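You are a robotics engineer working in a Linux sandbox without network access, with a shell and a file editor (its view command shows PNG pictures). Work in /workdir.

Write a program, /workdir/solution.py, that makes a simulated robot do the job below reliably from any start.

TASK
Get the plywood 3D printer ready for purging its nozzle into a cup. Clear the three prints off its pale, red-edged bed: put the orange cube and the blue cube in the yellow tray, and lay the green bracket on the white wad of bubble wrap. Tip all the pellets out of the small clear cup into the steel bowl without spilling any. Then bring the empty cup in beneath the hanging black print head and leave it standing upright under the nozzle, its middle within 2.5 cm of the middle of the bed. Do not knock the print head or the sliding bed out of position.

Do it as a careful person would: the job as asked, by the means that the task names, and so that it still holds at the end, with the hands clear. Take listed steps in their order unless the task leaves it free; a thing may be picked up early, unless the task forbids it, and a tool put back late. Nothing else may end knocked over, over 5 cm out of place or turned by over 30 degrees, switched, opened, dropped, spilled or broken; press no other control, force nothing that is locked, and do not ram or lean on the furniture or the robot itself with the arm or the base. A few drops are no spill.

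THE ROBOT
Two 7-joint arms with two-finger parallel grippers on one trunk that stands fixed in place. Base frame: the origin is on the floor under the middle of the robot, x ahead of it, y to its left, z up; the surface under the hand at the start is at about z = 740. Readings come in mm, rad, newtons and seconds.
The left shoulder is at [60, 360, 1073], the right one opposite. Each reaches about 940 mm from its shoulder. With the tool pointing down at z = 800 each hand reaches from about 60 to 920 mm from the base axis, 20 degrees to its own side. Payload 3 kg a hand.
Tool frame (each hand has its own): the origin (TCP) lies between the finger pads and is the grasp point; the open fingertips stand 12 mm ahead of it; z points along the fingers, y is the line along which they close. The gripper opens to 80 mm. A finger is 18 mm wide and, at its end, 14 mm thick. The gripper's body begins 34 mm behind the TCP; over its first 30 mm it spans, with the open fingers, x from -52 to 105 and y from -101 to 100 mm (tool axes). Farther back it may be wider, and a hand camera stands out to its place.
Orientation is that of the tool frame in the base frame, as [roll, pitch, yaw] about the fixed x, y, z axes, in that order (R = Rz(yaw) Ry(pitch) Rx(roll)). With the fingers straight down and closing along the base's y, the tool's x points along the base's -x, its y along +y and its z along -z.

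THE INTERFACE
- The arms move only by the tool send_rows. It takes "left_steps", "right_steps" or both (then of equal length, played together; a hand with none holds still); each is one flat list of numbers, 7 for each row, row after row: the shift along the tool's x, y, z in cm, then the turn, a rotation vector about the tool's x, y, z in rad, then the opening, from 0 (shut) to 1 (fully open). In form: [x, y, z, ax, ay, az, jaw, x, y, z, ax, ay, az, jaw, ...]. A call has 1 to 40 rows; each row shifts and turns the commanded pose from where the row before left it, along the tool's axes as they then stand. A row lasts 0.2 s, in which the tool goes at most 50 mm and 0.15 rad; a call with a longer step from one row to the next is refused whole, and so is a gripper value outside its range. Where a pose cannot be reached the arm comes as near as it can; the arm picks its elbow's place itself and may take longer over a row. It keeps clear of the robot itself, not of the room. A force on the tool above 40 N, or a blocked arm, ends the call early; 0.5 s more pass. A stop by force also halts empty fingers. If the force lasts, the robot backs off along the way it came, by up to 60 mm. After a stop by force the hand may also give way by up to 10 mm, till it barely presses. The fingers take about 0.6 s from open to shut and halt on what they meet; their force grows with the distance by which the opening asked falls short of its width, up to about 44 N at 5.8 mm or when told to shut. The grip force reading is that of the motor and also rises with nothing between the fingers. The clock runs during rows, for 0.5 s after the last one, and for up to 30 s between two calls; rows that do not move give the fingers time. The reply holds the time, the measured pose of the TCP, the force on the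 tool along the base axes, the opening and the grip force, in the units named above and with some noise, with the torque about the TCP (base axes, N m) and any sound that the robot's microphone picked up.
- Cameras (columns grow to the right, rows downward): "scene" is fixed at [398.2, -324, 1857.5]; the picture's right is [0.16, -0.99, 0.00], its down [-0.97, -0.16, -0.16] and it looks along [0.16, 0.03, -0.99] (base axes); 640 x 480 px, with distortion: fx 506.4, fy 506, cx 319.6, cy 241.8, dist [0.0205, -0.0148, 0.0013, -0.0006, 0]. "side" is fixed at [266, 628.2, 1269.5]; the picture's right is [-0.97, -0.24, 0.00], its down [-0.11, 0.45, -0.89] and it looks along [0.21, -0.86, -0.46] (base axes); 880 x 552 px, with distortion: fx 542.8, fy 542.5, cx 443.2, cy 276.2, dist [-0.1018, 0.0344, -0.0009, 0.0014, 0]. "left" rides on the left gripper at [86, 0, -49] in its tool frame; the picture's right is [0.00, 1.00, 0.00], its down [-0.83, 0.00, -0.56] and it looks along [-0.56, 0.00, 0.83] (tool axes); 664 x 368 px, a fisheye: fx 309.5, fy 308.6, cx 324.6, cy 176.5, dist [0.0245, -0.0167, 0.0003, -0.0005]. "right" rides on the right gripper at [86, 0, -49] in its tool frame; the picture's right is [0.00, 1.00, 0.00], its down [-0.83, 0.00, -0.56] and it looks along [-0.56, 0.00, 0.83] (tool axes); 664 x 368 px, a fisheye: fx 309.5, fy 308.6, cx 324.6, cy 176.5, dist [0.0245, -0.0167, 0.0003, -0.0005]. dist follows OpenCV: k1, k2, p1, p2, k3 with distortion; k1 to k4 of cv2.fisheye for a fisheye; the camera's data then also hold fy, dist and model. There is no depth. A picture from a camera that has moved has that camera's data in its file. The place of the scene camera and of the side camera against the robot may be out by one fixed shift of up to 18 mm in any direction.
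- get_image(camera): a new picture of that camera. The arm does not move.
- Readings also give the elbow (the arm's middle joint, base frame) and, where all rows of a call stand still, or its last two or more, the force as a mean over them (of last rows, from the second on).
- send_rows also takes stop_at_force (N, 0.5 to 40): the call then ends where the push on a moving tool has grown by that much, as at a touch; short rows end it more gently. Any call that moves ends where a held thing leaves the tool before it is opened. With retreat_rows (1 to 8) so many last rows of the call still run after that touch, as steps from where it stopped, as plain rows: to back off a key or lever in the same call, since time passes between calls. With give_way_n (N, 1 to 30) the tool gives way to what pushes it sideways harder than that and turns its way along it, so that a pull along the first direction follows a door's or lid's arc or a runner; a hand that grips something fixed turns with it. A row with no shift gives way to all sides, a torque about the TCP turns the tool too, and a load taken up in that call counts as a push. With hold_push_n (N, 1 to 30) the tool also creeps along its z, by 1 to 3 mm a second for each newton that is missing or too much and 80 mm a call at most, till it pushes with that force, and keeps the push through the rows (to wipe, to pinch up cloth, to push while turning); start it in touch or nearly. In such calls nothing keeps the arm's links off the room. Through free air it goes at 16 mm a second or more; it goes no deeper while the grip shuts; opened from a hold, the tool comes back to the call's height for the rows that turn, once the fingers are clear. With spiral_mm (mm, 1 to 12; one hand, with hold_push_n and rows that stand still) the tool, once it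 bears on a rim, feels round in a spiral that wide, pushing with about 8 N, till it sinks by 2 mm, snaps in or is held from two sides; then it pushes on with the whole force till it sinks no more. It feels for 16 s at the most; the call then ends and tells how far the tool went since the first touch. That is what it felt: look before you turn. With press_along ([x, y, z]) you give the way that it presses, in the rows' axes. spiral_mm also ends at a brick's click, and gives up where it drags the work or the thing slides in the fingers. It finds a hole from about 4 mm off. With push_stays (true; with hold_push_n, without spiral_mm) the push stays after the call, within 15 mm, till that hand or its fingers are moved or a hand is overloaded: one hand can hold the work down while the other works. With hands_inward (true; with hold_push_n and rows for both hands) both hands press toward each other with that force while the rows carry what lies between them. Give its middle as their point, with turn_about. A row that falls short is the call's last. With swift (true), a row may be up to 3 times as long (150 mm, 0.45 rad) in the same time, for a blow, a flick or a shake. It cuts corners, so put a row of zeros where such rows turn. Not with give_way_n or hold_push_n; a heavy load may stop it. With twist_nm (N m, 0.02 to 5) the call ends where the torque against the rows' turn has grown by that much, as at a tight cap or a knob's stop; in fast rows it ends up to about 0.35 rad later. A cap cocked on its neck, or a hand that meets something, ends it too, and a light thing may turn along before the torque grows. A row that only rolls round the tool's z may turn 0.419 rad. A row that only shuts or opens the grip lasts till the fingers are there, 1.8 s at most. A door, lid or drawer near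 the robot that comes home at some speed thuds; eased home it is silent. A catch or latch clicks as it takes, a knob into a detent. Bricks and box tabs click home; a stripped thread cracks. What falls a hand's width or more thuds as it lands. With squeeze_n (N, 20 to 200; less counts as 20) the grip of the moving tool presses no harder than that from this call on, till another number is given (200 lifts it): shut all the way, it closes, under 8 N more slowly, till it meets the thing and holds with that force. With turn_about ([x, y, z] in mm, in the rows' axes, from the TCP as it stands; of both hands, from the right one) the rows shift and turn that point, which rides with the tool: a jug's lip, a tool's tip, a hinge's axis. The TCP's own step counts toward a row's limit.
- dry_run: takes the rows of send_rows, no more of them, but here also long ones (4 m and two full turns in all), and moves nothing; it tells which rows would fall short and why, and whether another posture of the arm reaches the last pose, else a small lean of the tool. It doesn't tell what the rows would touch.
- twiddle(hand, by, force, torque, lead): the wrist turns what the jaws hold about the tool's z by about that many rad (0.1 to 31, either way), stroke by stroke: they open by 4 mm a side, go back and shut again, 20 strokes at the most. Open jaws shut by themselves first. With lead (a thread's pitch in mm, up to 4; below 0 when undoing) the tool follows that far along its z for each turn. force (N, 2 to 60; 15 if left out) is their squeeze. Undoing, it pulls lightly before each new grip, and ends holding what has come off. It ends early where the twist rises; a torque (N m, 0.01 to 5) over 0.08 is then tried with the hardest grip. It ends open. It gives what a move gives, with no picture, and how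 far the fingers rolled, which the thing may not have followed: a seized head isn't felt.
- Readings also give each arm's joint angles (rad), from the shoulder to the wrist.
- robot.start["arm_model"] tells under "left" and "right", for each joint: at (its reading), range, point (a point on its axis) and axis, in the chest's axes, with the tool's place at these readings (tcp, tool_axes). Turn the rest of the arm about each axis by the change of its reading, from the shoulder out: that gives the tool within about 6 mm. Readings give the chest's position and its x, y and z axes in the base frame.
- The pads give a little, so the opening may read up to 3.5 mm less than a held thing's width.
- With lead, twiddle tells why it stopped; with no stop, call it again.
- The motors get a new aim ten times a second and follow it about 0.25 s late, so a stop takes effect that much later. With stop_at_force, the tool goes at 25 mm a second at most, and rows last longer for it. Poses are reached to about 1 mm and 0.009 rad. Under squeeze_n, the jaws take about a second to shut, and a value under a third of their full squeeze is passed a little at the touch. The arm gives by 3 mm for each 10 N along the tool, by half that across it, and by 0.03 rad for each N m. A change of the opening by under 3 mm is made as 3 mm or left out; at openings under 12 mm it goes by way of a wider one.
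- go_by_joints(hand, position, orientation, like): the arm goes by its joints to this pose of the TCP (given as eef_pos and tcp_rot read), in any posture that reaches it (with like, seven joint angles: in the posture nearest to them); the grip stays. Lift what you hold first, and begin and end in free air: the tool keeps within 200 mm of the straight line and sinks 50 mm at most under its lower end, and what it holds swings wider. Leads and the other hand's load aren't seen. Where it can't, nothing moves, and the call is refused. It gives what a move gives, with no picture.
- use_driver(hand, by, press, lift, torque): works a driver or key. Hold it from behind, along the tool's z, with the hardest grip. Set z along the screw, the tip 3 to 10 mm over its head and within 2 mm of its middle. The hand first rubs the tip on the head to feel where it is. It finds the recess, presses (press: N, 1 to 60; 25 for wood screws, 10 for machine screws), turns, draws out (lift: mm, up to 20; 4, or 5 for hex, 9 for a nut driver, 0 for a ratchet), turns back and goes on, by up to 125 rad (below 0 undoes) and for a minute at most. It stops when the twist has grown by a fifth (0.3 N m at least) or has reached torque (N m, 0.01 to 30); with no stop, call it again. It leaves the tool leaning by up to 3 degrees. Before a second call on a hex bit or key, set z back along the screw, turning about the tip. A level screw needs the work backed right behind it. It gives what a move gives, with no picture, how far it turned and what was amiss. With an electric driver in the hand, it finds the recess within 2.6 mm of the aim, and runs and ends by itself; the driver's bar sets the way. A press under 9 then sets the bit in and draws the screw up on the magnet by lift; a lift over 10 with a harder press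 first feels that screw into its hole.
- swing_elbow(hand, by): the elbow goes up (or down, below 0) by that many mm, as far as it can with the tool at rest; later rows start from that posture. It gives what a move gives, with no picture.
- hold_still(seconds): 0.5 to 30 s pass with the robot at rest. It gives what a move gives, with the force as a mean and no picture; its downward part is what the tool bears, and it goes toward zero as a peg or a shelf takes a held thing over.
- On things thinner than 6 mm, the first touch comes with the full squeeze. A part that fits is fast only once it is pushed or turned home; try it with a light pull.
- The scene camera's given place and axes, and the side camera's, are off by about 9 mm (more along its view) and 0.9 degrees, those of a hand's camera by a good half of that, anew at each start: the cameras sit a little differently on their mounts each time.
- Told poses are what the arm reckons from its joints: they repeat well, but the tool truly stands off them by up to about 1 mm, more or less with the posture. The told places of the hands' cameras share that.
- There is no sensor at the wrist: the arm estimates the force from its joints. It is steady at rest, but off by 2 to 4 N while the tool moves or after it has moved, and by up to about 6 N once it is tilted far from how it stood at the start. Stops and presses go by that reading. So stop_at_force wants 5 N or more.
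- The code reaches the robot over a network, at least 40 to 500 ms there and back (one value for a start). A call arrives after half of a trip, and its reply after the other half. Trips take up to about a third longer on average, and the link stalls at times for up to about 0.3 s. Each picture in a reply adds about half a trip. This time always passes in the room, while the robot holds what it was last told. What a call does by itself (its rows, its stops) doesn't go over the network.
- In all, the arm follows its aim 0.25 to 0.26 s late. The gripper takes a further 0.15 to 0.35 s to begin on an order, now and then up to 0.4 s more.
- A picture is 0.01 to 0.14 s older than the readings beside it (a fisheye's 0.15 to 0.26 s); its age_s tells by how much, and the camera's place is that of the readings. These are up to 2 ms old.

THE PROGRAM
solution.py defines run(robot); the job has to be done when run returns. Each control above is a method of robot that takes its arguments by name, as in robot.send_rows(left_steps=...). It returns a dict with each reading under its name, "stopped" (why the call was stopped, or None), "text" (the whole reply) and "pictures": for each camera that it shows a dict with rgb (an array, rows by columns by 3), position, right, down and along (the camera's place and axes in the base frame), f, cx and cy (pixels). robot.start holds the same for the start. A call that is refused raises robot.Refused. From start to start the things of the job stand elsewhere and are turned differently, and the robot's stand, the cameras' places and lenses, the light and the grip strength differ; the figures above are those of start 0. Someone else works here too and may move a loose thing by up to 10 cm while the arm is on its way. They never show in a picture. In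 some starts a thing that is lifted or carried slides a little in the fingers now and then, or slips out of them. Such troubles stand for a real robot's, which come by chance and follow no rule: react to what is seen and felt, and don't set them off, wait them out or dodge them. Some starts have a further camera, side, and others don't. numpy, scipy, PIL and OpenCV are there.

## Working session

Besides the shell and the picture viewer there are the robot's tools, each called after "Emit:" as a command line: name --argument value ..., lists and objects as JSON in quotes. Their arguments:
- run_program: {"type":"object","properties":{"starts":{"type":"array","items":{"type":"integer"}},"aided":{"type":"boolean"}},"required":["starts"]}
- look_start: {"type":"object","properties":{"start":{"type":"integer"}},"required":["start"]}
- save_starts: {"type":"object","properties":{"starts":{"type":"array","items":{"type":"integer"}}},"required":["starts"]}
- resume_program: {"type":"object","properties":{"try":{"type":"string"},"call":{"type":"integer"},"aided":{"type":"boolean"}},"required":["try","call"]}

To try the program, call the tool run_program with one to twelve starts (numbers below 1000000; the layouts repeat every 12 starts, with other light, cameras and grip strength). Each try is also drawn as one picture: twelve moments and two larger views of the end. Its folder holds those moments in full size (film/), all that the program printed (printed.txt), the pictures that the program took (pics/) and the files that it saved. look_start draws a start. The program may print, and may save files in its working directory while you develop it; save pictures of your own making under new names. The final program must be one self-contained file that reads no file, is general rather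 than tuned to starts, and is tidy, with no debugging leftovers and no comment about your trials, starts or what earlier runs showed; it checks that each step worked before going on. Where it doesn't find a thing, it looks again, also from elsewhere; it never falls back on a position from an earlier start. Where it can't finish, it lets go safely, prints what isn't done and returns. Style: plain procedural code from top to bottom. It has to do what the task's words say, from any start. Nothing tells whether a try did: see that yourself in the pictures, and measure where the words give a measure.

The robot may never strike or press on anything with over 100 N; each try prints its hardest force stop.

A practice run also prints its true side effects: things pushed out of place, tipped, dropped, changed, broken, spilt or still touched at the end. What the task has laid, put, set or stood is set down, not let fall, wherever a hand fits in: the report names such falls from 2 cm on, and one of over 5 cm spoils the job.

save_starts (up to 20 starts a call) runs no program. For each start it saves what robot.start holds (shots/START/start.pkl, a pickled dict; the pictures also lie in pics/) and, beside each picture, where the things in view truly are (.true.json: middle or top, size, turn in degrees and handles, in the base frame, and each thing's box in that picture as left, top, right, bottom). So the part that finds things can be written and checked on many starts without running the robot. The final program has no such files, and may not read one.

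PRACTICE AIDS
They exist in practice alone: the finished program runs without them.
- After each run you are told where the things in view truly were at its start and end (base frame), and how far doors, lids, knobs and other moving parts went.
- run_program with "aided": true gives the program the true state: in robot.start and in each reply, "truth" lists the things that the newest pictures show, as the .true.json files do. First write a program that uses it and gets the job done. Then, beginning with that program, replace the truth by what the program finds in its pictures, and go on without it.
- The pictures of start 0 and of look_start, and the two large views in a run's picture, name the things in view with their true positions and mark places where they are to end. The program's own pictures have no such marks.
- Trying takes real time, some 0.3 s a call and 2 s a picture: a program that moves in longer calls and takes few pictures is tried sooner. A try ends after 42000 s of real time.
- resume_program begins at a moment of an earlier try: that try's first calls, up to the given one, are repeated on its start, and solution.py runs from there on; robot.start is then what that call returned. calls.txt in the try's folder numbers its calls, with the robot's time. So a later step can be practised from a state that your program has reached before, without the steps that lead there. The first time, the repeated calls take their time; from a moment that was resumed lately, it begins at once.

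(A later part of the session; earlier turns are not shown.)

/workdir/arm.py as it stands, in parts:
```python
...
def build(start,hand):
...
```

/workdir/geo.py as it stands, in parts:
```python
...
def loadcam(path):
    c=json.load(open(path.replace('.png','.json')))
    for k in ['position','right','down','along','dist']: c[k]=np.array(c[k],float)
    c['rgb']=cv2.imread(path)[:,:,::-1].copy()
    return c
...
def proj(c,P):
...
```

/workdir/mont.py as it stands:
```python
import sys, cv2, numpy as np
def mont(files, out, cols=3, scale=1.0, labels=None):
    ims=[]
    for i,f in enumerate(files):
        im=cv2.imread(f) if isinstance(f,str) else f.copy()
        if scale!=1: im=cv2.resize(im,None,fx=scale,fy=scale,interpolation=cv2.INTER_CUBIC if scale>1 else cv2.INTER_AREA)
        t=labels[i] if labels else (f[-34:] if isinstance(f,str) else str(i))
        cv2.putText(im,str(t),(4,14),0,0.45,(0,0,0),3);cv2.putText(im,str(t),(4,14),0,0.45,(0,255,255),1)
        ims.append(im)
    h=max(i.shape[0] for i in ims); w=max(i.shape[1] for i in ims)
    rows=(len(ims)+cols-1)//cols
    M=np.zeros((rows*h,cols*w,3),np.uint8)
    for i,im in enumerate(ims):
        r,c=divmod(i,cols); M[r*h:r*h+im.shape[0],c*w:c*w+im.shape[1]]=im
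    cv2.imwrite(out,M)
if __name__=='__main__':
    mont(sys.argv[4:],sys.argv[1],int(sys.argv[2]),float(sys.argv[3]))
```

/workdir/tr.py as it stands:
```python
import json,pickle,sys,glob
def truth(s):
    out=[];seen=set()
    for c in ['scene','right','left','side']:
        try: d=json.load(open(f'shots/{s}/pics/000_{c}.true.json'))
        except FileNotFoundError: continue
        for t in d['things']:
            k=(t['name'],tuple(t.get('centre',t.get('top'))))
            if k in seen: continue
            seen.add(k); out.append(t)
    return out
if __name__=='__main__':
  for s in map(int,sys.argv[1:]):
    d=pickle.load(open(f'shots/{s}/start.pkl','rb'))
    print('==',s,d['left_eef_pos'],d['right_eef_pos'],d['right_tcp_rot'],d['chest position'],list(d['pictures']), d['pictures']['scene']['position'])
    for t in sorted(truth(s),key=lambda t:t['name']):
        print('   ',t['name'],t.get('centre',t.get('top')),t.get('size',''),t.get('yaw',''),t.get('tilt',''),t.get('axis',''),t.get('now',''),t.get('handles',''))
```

View /workdir/tmp/m.png

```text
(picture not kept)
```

View /workdir/tmp/m2.png

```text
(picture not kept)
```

```bash
mkdir -p /workdir/src && cd /workdir
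cat > src/a_head.py <<'E'
"""Clear the printer's bed, empty the pellet cup into the bowl and stand the cup under the nozzle.

The right arm does the work and finds the things with its hand camera; the left arm waits aside.
Lengths are in mm, joint angles in rad and all other angles in degrees.
A step that goes wrong raises RuntimeError, and is then tried again from a fresh look.
"""
import cv2
import numpy as np
from scipy.ndimage import map_coordinates
from scipy.optimize import least_squares
from scipy.spatial import ConvexHull
from scipy.spatial.transform import Rotation

TABLE, BED = 740.0, 812.0
TABLE_FRONT = -480.0
UP = np.array([0.0, 0.0, 1.0])
CAMERA = np.array([86.0, 0.0, -49.0])
PRINTS = ("orange cube", "blue cube", "bracket")
SIZE = {"orange cube": (30, 30, 30), "blue cube": (30, 30, 30), "bracket": (30, 44, 40), "cup": (64, 64, 80),
        "bowl": (120, 120, 46), "tray": (200, 140, 30), "wad": (230, 130, 70)}

# What stands round the printer, measured from the middle of its bed: x, y and z from and to, and the turn.
SURROUNDINGS = [
    (-42, 4, -26, 26, 1096, 1172, 0),         # print head
    (-28, -14, -7, 7, 1074, 1100, 0),         # nozzle
    (2, 26, -200, 190, 1118, 1142, 0),        # gantry bar
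    (35, 280, 145, 215, 740, 1280, 0),        # left side of the frame
    (35, 280, -215, -145, 740, 1280, 0),      # right side of the frame
    (15, 45, 185, 250, 740, 1450, 0),         # left rods
    (15, 45, -250, -185, 740, 1290, 0),       # right rods
    (2, 46, 208, 254, 740, 838, 0),           # left motor
    (2, 46, -254, -208, 740, 838, 0),         # right motor
    (42, 150, -215, 215, 1195, 1380, 0),      # top beam
    (90, 160, 60, 160, 960, 1110, 0),         # wires, lower part
    (30, 160, -30, 130, 1100, 1210, 0),       # wires, upper part
    (-158, -142, -170, 170, 740, 790, 0),     # front board
    (-268, -152, -206, -130, 740, 878, -20),  # ear muffs
    (-352, -266, -216, -130, 740, 764, 0),    # tape roll
    (-309, -239, 28, 158, 740, 825, 0),       # small carton
    (-90, 360, 308, 640, 740, 1250, 0),       # big carton and sleeping bag
    (-900, -350, -673, -73, 1138, 1174, -5),  # bike desk
    (-685, -355, -530, -130, 980, 1140, -5),  # its console
    (-260, 300, -900, -305, 740, 1250, 0),    # enclosure
]

# The hand as balls in the tool frame: x, y, z, radius and the room to leave round it.
HAND = ([(0, y, -54, 22, 22) for y in np.linspace(-82, 82, 9)]
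        + [(0, y, z, r, 25) for y in (-72, -36, 0, 36, 72) for z, r in ((-78, 31), (-105, 33))]
        + [(0, y, -130, 26, 25) for y in (-65, 65)]
        + [(0, 0, z, 48, 28) for z in (-120, -155, -190, -225)]
        + [(26 * np.cos(a), 26 * np.sin(a), -269, 22, 28) for a in np.arange(6) * np.pi / 3]
        + [(-41, y, z, 16, 18) for y in (-12, 12) for z in (-54, -70)]
        + [(95, 0, -61, 21, 22), (68, 0, -74, 12, 22), (45, 0, -82, 12, 22)])

RANDOM = np.random.default_rng(0)


def over(value, limit):
    """How far value lies above limit, or 0."""
    return np.maximum(value - limit, 0)


def wrap(angle, period):
    return (angle + period / 2) % period - period / 2


def attitude(heading, pitch=0.0, lean=0.0):
    """Tool axes, fingers down: the camera's side faces heading, and pitch raises that side."""
    angles = np.stack(np.broadcast_arrays(heading, np.negative(pitch), np.add(lean, 180.0)), -1)
    return Rotation.from_euler("ZYX", angles, degrees=True).as_matrix()


def level(turn, x, y=0.0):
    """The horizontal vector (x, y), turned about the vertical."""
    c, s = np.cos(np.radians(turn)), np.sin(np.radians(turn))
    return np.stack(np.broadcast_arrays(c * x - s * y, s * x + c * y, 0.0), -1)


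def evolve(score, pool, spread, rounds, brood=100, enough=-np.inf):
    """Improve the rows of pool by random steps; give the row that score finds cheapest, and its cost."""
    cost = score(pool)
    for _ in range(rounds):
        if cost.min() < enough:
            break
        best = np.argsort(cost)[:brood // 8]
        steps = RANDOM.normal(size=(brood, pool.shape[1])) * RANDOM.uniform(0.2, 1, (brood, 1)) ** 2
        young = pool[RANDOM.choice(best, brood)] + steps * spread
        pool, cost = np.r_[pool[best], young], np.r_[cost[best], score(young)]
        pool[-brood:] = young
    return pool[cost.argmin()], cost.min()
E
cat > src/b_motion.py <<'E'
# ---------------------------------------------------------------- the arm and the room round it

def arm_model(start, hand):
    """Joint axes and tool of an arm in the base frame, and its links as balls (link, middle, radius, room)."""
    model, chest = start["arm_model"][hand], np.array(start["chest position"])
    point, axis = np.array(model["point"]) + chest, np.array(model["axis"], float)
    axis /= np.linalg.norm(axis, axis=1, keepdims=True)
    fore = axis[4] * np.sign(axis[4] @ (point[4] - point[3]))
    balls = [(2, point[1] + (point[2] - point[1]) * part, 62, 55) for part in (0.65, 0.85)]
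    balls += [(3, point[3] + axis[3] * side, 57, 60) for side in (-62, 0, 62)]
    balls += [(4, point[4] - fore * back, 60, 50) for back in (330, 280, 230)]
    balls += [(4, point[4] - fore * back + axis[5] * side, radius, 36) for back, side, radius in
              ((180, 35, 52), (135, 72, 40), (90, 88, 36), (50, 92, 38), (0, 82, 50), (0, 40, 54), (0, 0, 54))]
    link, middle, radius, room = map(np.array, zip(*balls))
    low, high = np.array(model["range"], float).T
    high[5] = min(high[5], 2.4)  # further than this the hand folds back against the forearm
    return dict(point=point, axis=axis, at=np.array(model["at"]), low=low, high=high,
                tcp=np.array(model["tcp"]) + chest, axes=Rotation.from_matrix(np.transpose(model["tool_axes"])).as_matrix(),
                link=link, middle=middle, radius=radius, room=room)


def forward(arm, q):
    """For rows of joint angles: the TCP, the tool's axes, and how each link is turned and shifted."""
    turn, shift, turns, shifts = np.eye(3), 0.0, [], []
    for point, axis, angle in zip(arm["point"], arm["axis"], (q - arm["at"]).T[:, :, None, None]):
        cross = np.cross(np.eye(3), axis)
        step = np.eye(3) + np.sin(angle) * cross + (1 - np.cos(angle)) * (cross @ cross)
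        shift = shift + (turn @ (point - step @ point)[..., None])[..., 0]
        turn = turn @ step
        turns.append(turn)
        shifts.append(shift)
    return turn @ arm["tcp"] + shift, turn @ arm["axes"], np.stack(turns, 1), np.stack(shifts, 1)


def jacobian(arm, q):
    """The TCP, the tool's axes, and their change with the joints (in m and rad)."""
    tcp, axes, turns, shifts = forward(arm, q)
    axis = np.einsum("nkij,kj->nki", turns, arm["axis"])
    point = np.einsum("nkij,kj->nki", turns, arm["point"]) + shifts
    return tcp, axes, np.concatenate([np.cross(axis, tcp[:, None] - point) / 1000, axis], 2)


def inverse(arm, q, tcp, axes, steps):
    """Joint angles near q that give these tool poses, and what was still amiss before the last step."""
    for _ in range(steps):
        tcp_now, axes_now, change = jacobian(arm, q)
        twist = Rotation.from_matrix(axes @ axes_now.transpose(0, 2, 1)).as_rotvec()
        miss = np.concatenate([(tcp - tcp_now) / 1000, twist], 1)
        step = (change @ np.linalg.solve(change.transpose(0, 2, 1) @ change + 1e-5 * np.eye(6), miss[..., None]))[..., 0]
        q = np.clip(q + step / np.maximum(np.abs(step).max(1, keepdims=True) / 0.6, 1), arm["low"] + 0.08, arm["high"] - 0.08)
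    return q, np.linalg.norm(miss, axis=1)


def strain(arm, q):
    """A cost for postures near a joint's limit or near a singularity."""
    change = jacobian(arm, q)[2]
    agility = np.sqrt(np.abs(np.linalg.eigvalsh(change.transpose(0, 2, 1) @ change)[:, 0]))
    spare = np.minimum(q - arm["low"], arm["high"] - q).min(1)
    return over(1, spare / 0.35) ** 2 + over(1, agility / 0.11) ** 2


def obstacles(job, without=None):
    """Upright boxes to keep off: middle, size, turn, the radius of their corners, and how much room they need."""
    middle, turn = job["bed"]["at"] * (1, 1, 0), job["bed"]["turn"]
    boxes = [(0, 0, TABLE - 200, 4000, 4000, 400, 0, 0, 0.35),
             (*middle[:2], BED - 36, 280, 280, 72, turn, 0, 0.35),
             (100, 480, 1400, 760, 380, 500, 0, 0, 1)]  # the left arm, parked
    for y in (-360, 360):  # the arms' pedestals and shoulders
        boxes += [(60, y, 880, 160, 160, 280, 0, 80, 0.6), (60, y, 1073, 220, 220, 120, 0, 110, 0.4)]
    for x0, x1, y0, y1, z0, z1, own in SURROUNDINGS:
        at = middle + level(turn, (x0 + x1) / 2, (y0 + y1) / 2) + UP * (z0 + z1) / 2
        boxes.append((*at, x1 - x0, y1 - y0, z1 - z0, turn + own, 0, 1))
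    for name, thing in job["things"].items():
        if name in (without, job["held"]):
            continue
        (length, width, height), own = thing["size"], thing["turn"]
        at = thing["at"] + UP * height / 2
        if name == "tray":
            for side in (-0.5, 0.5):
                boxes.append((*at + level(own, side * (length - 6)), 6, width, height, own, 0, 0.6))
                boxes.append((*at + level(own, 0, side * (width - 6)), length, 6, height, own, 0, 0.6))
        else:
            boxes.append((*at, length, width, height, own, length / 2 * (name in ("cup", "bowl")), 0.6))
    return np.array(boxes, np.float32)


def gap(box, x, y, z):
    """The distance of points from a box; inside it is below 0."""
    c, s = np.cos(np.radians(box[6])), np.sin(np.radians(box[6]))
    x, y, z = x - box[0], y - box[1], np.abs(z - box[2]) - box[5] / 2
    x, y = np.abs(c * x + s * y) - (box[3] / 2 - box[7]), np.abs(c * y - s * x) - (box[4] / 2 - box[7])
    flat = np.sqrt(over(x, 0) ** 2 + over(y, 0) ** 2) + np.minimum(np.maximum(x, y), 0) - box[7]
    return np.sqrt(over(flat, 0) ** 2 + over(z, 0) ** 2) + np.minimum(np.maximum(flat, z), 0)


def crowding(arm, q, boxes, opening, load=()):
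    """For rows of joint angles, the least share of its wanted room that any part has; at 0 it touches."""
    fingers = [(0, side * (opening / 2 + out), z, radius, 11)
               for side in (-1, 1) for out, z, radius in ((7, 2, 11), (11, -12, 13), (14, -26, 14))]
    hand = np.array(HAND + fingers + list(load))
    tcp, axes, turns, shifts = forward(arm, q)
    links = np.einsum("nkij,kj->nik", turns[:, arm["link"]], arm["middle"]) + shifts[:, arm["link"]].transpose(0, 2, 1)
    balls = np.concatenate([links, axes @ hand[:, :3].T + tcp[..., None]], 2)
    x, y, z = np.ascontiguousarray(balls.transpose(1, 0, 2), np.float32)
    radius, room = np.float32([np.r_[arm["radius"], hand[:, 3]], np.r_[arm["room"], hand[:, 4]]])
    return (np.min([(gap(box, x, y, z) - radius) / box[8] for box in boxes], 0) / room).min(1)


def load_balls(job):
    """The held thing as balls in the tool frame."""
    if job["held"] is None:
        return []
    if job["held"] == "cup":
        return [(*job["foot"] + job["upward"] * height, radius, 18) for height, radius in ((18, 32), (40, 34), (62, 37))]
    size = job["things"][job["held"]]["size"]
    return [(*job["foot"] + job["upward"] * size[2] / 2, np.linalg.norm(size) / 2, 14)]


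def choose_posture(job, poses, ranges, boxes, opening, load=(), tries=500):
    """Search the settings, within ranges, and the elbow for the roomiest way to take a row of tool poses.

    poses(*settings) gives the poses, as (TCP, axes), and a cost for the settings themselves.
    The best settings come back, with the joint angles for each pose.
    """
    arm, now = job["arm"], joints(job)
    low, high = np.array(ranges, float).T

    def solve(rows, steps):
        rows[:, 7:] = np.clip(rows[:, 7:], low, high)
        stops, cost = poses(*rows[:, 7:].T)
        chain, q, miss = [], rows[:, :7], 0.0
        for tcp, axes in stops:
            q, left = inverse(arm, q, tcp, axes, 3 if chain else steps)
            chain.append(q)
            miss = np.maximum(miss, left)
        rows[:, :7] = chain[0]
        q = np.concatenate(chain)
        room = crowding(arm, q, boxes, opening, load).reshape(len(chain), -1).min(0) - 200 * over(miss, 0.002)
        cost = cost + 2 * over(1, room) ** 2 + 0.1 * over(1, room / 2) ** 2 + 10 * over(0.2, room)
        cost += strain(arm, q).reshape(len(chain), -1).max(0) + 0.004 * ((chain[-1] - now) ** 2 @ (1, 2, 1, 2, 1, 1, 0.2))
        return cost, room, q

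    for count, rounds in ((tries, 6), (4 * tries, 20)):
        settings = RANDOM.uniform(low, high, (count, len(low)))
        tcp, axes = poses(*settings.T)[0][0]
        bearing = np.arctan2(*(tcp - arm["point"][0]).T[1::-1])
        roll = wrap(bearing - np.arctan2(-axes[:, 1, 0], -axes[:, 0, 0]) + 0.8, 2 * np.pi) - 0.8
        elbow, wrist, one = RANDOM.normal(0.2, 0.8, count), RANDOM.normal(0, 0.6, count), np.ones(count)
        pool = np.c_[bearing + elbow, 0.3 + 0.4 * abs(elbow), -elbow, 2.1 * one, wrist, 0.7 * one, roll - wrist, settings]
        pool[:, :7] = inverse(arm, pool[:, :7], tcp, axes, 5)[0]
        spread = np.r_[0.3 * np.ones(7), np.minimum((high - low) / 3, 25)]
        best, cost = evolve(lambda rows: solve(rows, 5)[0], pool, spread, rounds, brood=count // 5, enough=0.04)
        _, room, q = solve(best[None], 3)
        if cost < 0.6:
            break
    if room[0] < 0.1:
        raise RuntimeError("the arm has no room there")
    return best[7:], q


def plan_way(job, goal):
    """Joint angles to pass through, so that straight moves between them lead clear of everything to goal."""
    arm, start, boxes, load = job["arm"], joints(job), obstacles(job), load_balls(job)
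    lever = np.array([0.5, 0.6, 0.4, 0.5, 0.25, 0.25, 0.1])

    def judge(vias, samples=30):
        count = len(vias)
        vias[:] = np.clip(vias.reshape(count, -1, 7), arm["low"] + 0.15, arm["high"] - 0.15).reshape(count, -1)
        knots = np.c_[np.tile(start, (count, 1)), vias, np.tile(goal, (count, 1))].reshape(count, -1, 7)
        legs = np.diff(knots, axis=1)
        length = np.linalg.norm(legs * lever, axis=2)[:, None] + 1e-6
        along = np.linspace(0, 1, samples)[1:-1, None] * length.sum(2, keepdims=True)
        q = np.concatenate([knots[:, 1:-1], start + np.clip((along - length.cumsum(2)) / length + 1, 0, 1) @ legs], 1)
        room = crowding(arm, q.reshape(-1, 7), boxes, job["width"], load).reshape(count, -1)
        risk = carrying_risk(job, *forward(arm, q.reshape(-1, 7))[:2]).reshape(count, -1)
        cost = 3 * over(wanted, room.min(1)) ** 2 + (over(1, room / 2.5) ** 2).mean(1) + risk.mean(1) + 0.2 * risk.max(1)
        cost += 0.3 * strain(arm, knots.reshape(-1, 7)).reshape(count, -1)[:, 1:-1].sum(1)
        return cost + 0.25 * (length.sum((1, 2)) - np.linalg.norm((goal - start) * lever)), room.min(1), risk.max(1)

    def drawn_back(q, count):
        tcp, axes = forward(arm, q[None])[:2]
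        open_air = job["bed"]["at"] + RANDOM.normal((-230, 160, 160), (50, 90, 60), (count, 3))
        upright = Rotation.from_rotvec(np.cross(axes[0, :, 2], -UP) * RANDOM.uniform(0, 1.2, (count, 1))).as_matrix()
        tcp = tcp + (open_air - tcp) * RANDOM.uniform(0, 1, (count, 3))
        return inverse(arm, q + (start + goal - 2 * q) * RANDOM.uniform(0, 0.3, (count, 1)), tcp, upright @ axes, 4)[0]

    wanted = min(crowding(arm, np.array([start, goal]), boxes, job["width"], load).min(), 1.3)
    vias = np.zeros(0)
    cost = judge(vias[None])[0][0]
    for number, rounds, content in ((1, 6, 0.12), (2, 12, 0.3), (3, 30, 0.8)):
        if cost < content:
            break
        first, last = drawn_back(start, 60 * number), drawn_back(goal, 60 * number)
        between = (first + last) / 2
        pool = (np.r_[first, between, last], np.c_[first, last], np.c_[first, between, last])[number - 1]
        better, less = evolve(lambda rows: judge(rows)[0], pool, np.tile(0.1 / lever, number), rounds, 50, 0.12)
        if less < cost:
            vias, cost = better, less
    _, room, risk = judge(vias[None], 150)
    if room[0] < min(0.1, wanted - 0.1) or risk[0] > 5:
        raise RuntimeError("the arm finds no clear way")
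    return [*vias.reshape(-1, 7), goal]


def carrying_risk(job, tcp, axes):
    """A cost for carrying a thing high, past the table's edge or over an open vessel, or the cup aslant."""
    risk = np.zeros(len(tcp))
    if job["held"] is None:
        return risk
    risk += 0.3 * np.minimum(over(tcp[:, 2], 930) / 100, 2) ** 2
    risk += np.minimum(over(job["bed"]["at"][0] + TABLE_FRONT + 50, tcp[:, 0]) / 80, 1)
    if job["held"] == "cup":
        tilt = np.degrees(np.arccos(np.clip(axes[:, 2] @ job["upward"], -1, 1)))
        return risk + (over(tilt, 75 if job["poured"] else 50) / 6) ** 2
    for name in {"cup", "bowl"} & set(job["things"]):
        risk += 0.5 * over(1, np.linalg.norm((tcp - job["things"][name]["at"])[:, :2], axis=1) / (SIZE[name][0] / 2 + 50))
    return risk


# ---------------------------------------------------------------- moving

def joints(job):
    return np.array(job["reply"]["right_joint angles"])


def tool(job):
    """The right hand's TCP and axes."""
    return np.array(job["reply"]["right_eef_pos"]), Rotation.from_euler("xyz", job["reply"]["right_tcp_rot"]).as_matrix()


def command(job, control, **arguments):
    """Make a move and keep its readings. Tell why it was stopped, if it was; raise if the load is gone."""
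    try:
        job["reply"] = getattr(job["robot"], control)(**arguments)
    except job["robot"].Refused as refusal:
        raise RuntimeError(f"a move was refused ({refusal})")
    job["width"] = job["reply"]["right_gripper_width"]
    if job["held"] and job["width"] < 0.4 * job["held width"]:
        name, job["held"] = job["held"], None
        job["last seen"][name] = np.r_[tool(job)[0][:2], TABLE]
        del job["things"][name]
        raise RuntimeError(f"the {name} slipped out of the fingers")
    return job["reply"]["stopped"]


def swing(job, goal):
    """Go straight by the joints, in as many moves as keep the tool near a straight line in each."""
    tcp, axes = forward(job["arm"], np.linspace(joints(job), goal, 9))[:2]
    if (np.abs(tcp - np.linspace(tcp[0], tcp[-1], 9)) > (100, 100, 40)).any():
        swing(job, (joints(job) + goal) / 2)
        return swing(job, goal)
    stopped = command(job, "go_by_joints", hand="right", position=tcp[-1].tolist(),
                      orientation=Rotation.from_matrix(axes[-1]).as_euler("xyz").tolist(), like=goal.tolist())
    if stopped:
        raise RuntimeError(f"the arm was stopped ({stopped})")


def travel(job, goal):
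    for q in plan_way(job, goal):
        swing(job, q)


def jaw(job):
    return 0.0 if job["held"] else job["opening"] / 80


def slide(job, target, step=15.0, **guard):
    """Shift the tool in a straight line. Tell why it was stopped, if it was."""
    tcp, axes = tool(job)
    rows = min(int(np.linalg.norm(target - tcp) / step) + 1, 40)
    row = [*((target - tcp) @ axes / rows / 10).tolist(), 0.0, 0.0, 0.0, jaw(job)]
    return command(job, "send_rows", right_steps=row * rows, **guard)


def set_fingers(job, opening, **squeeze):
    job["opening"] = float(opening)
    if abs(job["width"] - opening) > 3:
        command(job, "send_rows", right_steps=[0.0, 0.0, 0.0, 0.0, 0.0, 0.0, jaw(job)] * 3, **squeeze)


def make_room(job):
    """Park the left arm at its own side, and bring the right hand out over the table."""
    left, at = arm_model(job["reply"], "left"), np.array(job["reply"]["left_eef_pos"])
    q = np.array([job["reply"]["left_joint angles"]])
    for target, heading in (((min(at[0], 400), at[1] + 30, max(at[2], 1080)), 180), ((340, 440, 1220), 120)):
        for part in np.linspace(0.1, 1, 10):
            q = inverse(left, q, at + (target - at) * part, attitude(180 + (heading - 180) * part), 3)[0]
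        at = np.array(target, float)
        if command(job, "go_by_joints", hand="left", position=at.tolist(), like=q[0].tolist(),
                   orientation=Rotation.from_matrix(attitude(heading)).as_euler("xyz").tolist()):
            raise RuntimeError("the left arm was stopped on its way aside")
    tcp = tool(job)[0]
    inward = over(-300, tcp[1])
    slide(job, tcp + (min(inward / 4, over(480, tcp[0])), inward, 0), 25)
    swing(job, inverse(job["arm"], joints(job)[None], np.array([420, -260, 1120]), attitude(180), 8)[0][0])
E
```

```text
(no output)
```

```bash
cd /workdir && python3 - <<'E'
s=open('src/a_head.py').read()
s=s.replace("""        pool, cost = np.r_[pool[best], young], np.r_[cost[best], score(young)]
        pool[-brood:] = young
""","""        cost = np.r_[cost[best], score(young)]
        pool = np.r_[pool[best], young]
""")
open('src/a_head.py','w').write(s)
E
cat > z1.py <<'E'
from geo import *
from mont import mont
import glob
from scipy.spatial.transform import Rotation as Ro
out=[]
F=[(0,f) for f in sorted(glob.glob('runs/004_start0/pics/0[1-9]*_right.png'))]+[(s,f'shots/{s}/pics/000_right.png') for s in range(40)]
L=[]
for s,f in F:
    c=loadcam(f); t=[t for t in truth(s%12) if 'bracket' in t['name']][0]; uv=proj(c,t['centre'])[0]; d=np.linalg.norm(c['position']-t['centre'])
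    if np.isfinite(uv).all() and 30<uv[0]<630 and 20<uv[1]<350 and not (uv[1]>255 and 80<abs(uv[0]-325)<240): L.append((d,s,c,t,uv))
for d,s,c,t,uv in sorted(L,key=lambda l:l[0])[:12]:
    u,v=uv.astype(int); w=int(50*310/d); k=130/w
    im=cv2.copyMakeBorder(c['rgb'][:,:,::-1],w,w,w,w,0)[v:v+2*w,u:u+2*w]; im=cv2.resize((255*(im/255.)**.7).astype(np.uint8),(260,260),interpolation=cv2.INTER_CUBIC)
    R=Ro.from_euler('z',t['yaw'],degrees=True).as_matrix()
    for loc,col in(([0,35,-20],(0,0,255)),([28,0,-20],(255,0,0))):
        q=(proj(c,t['centre']+R@loc)[0]-[u-w,v-w])*k; cv2.circle(im,tuple(q.astype(int)),4,col,-1)
    out.append(im)
mont(out,'tmp/m.png',6)
E
python3 z1.py
```

```text
(no output)
```

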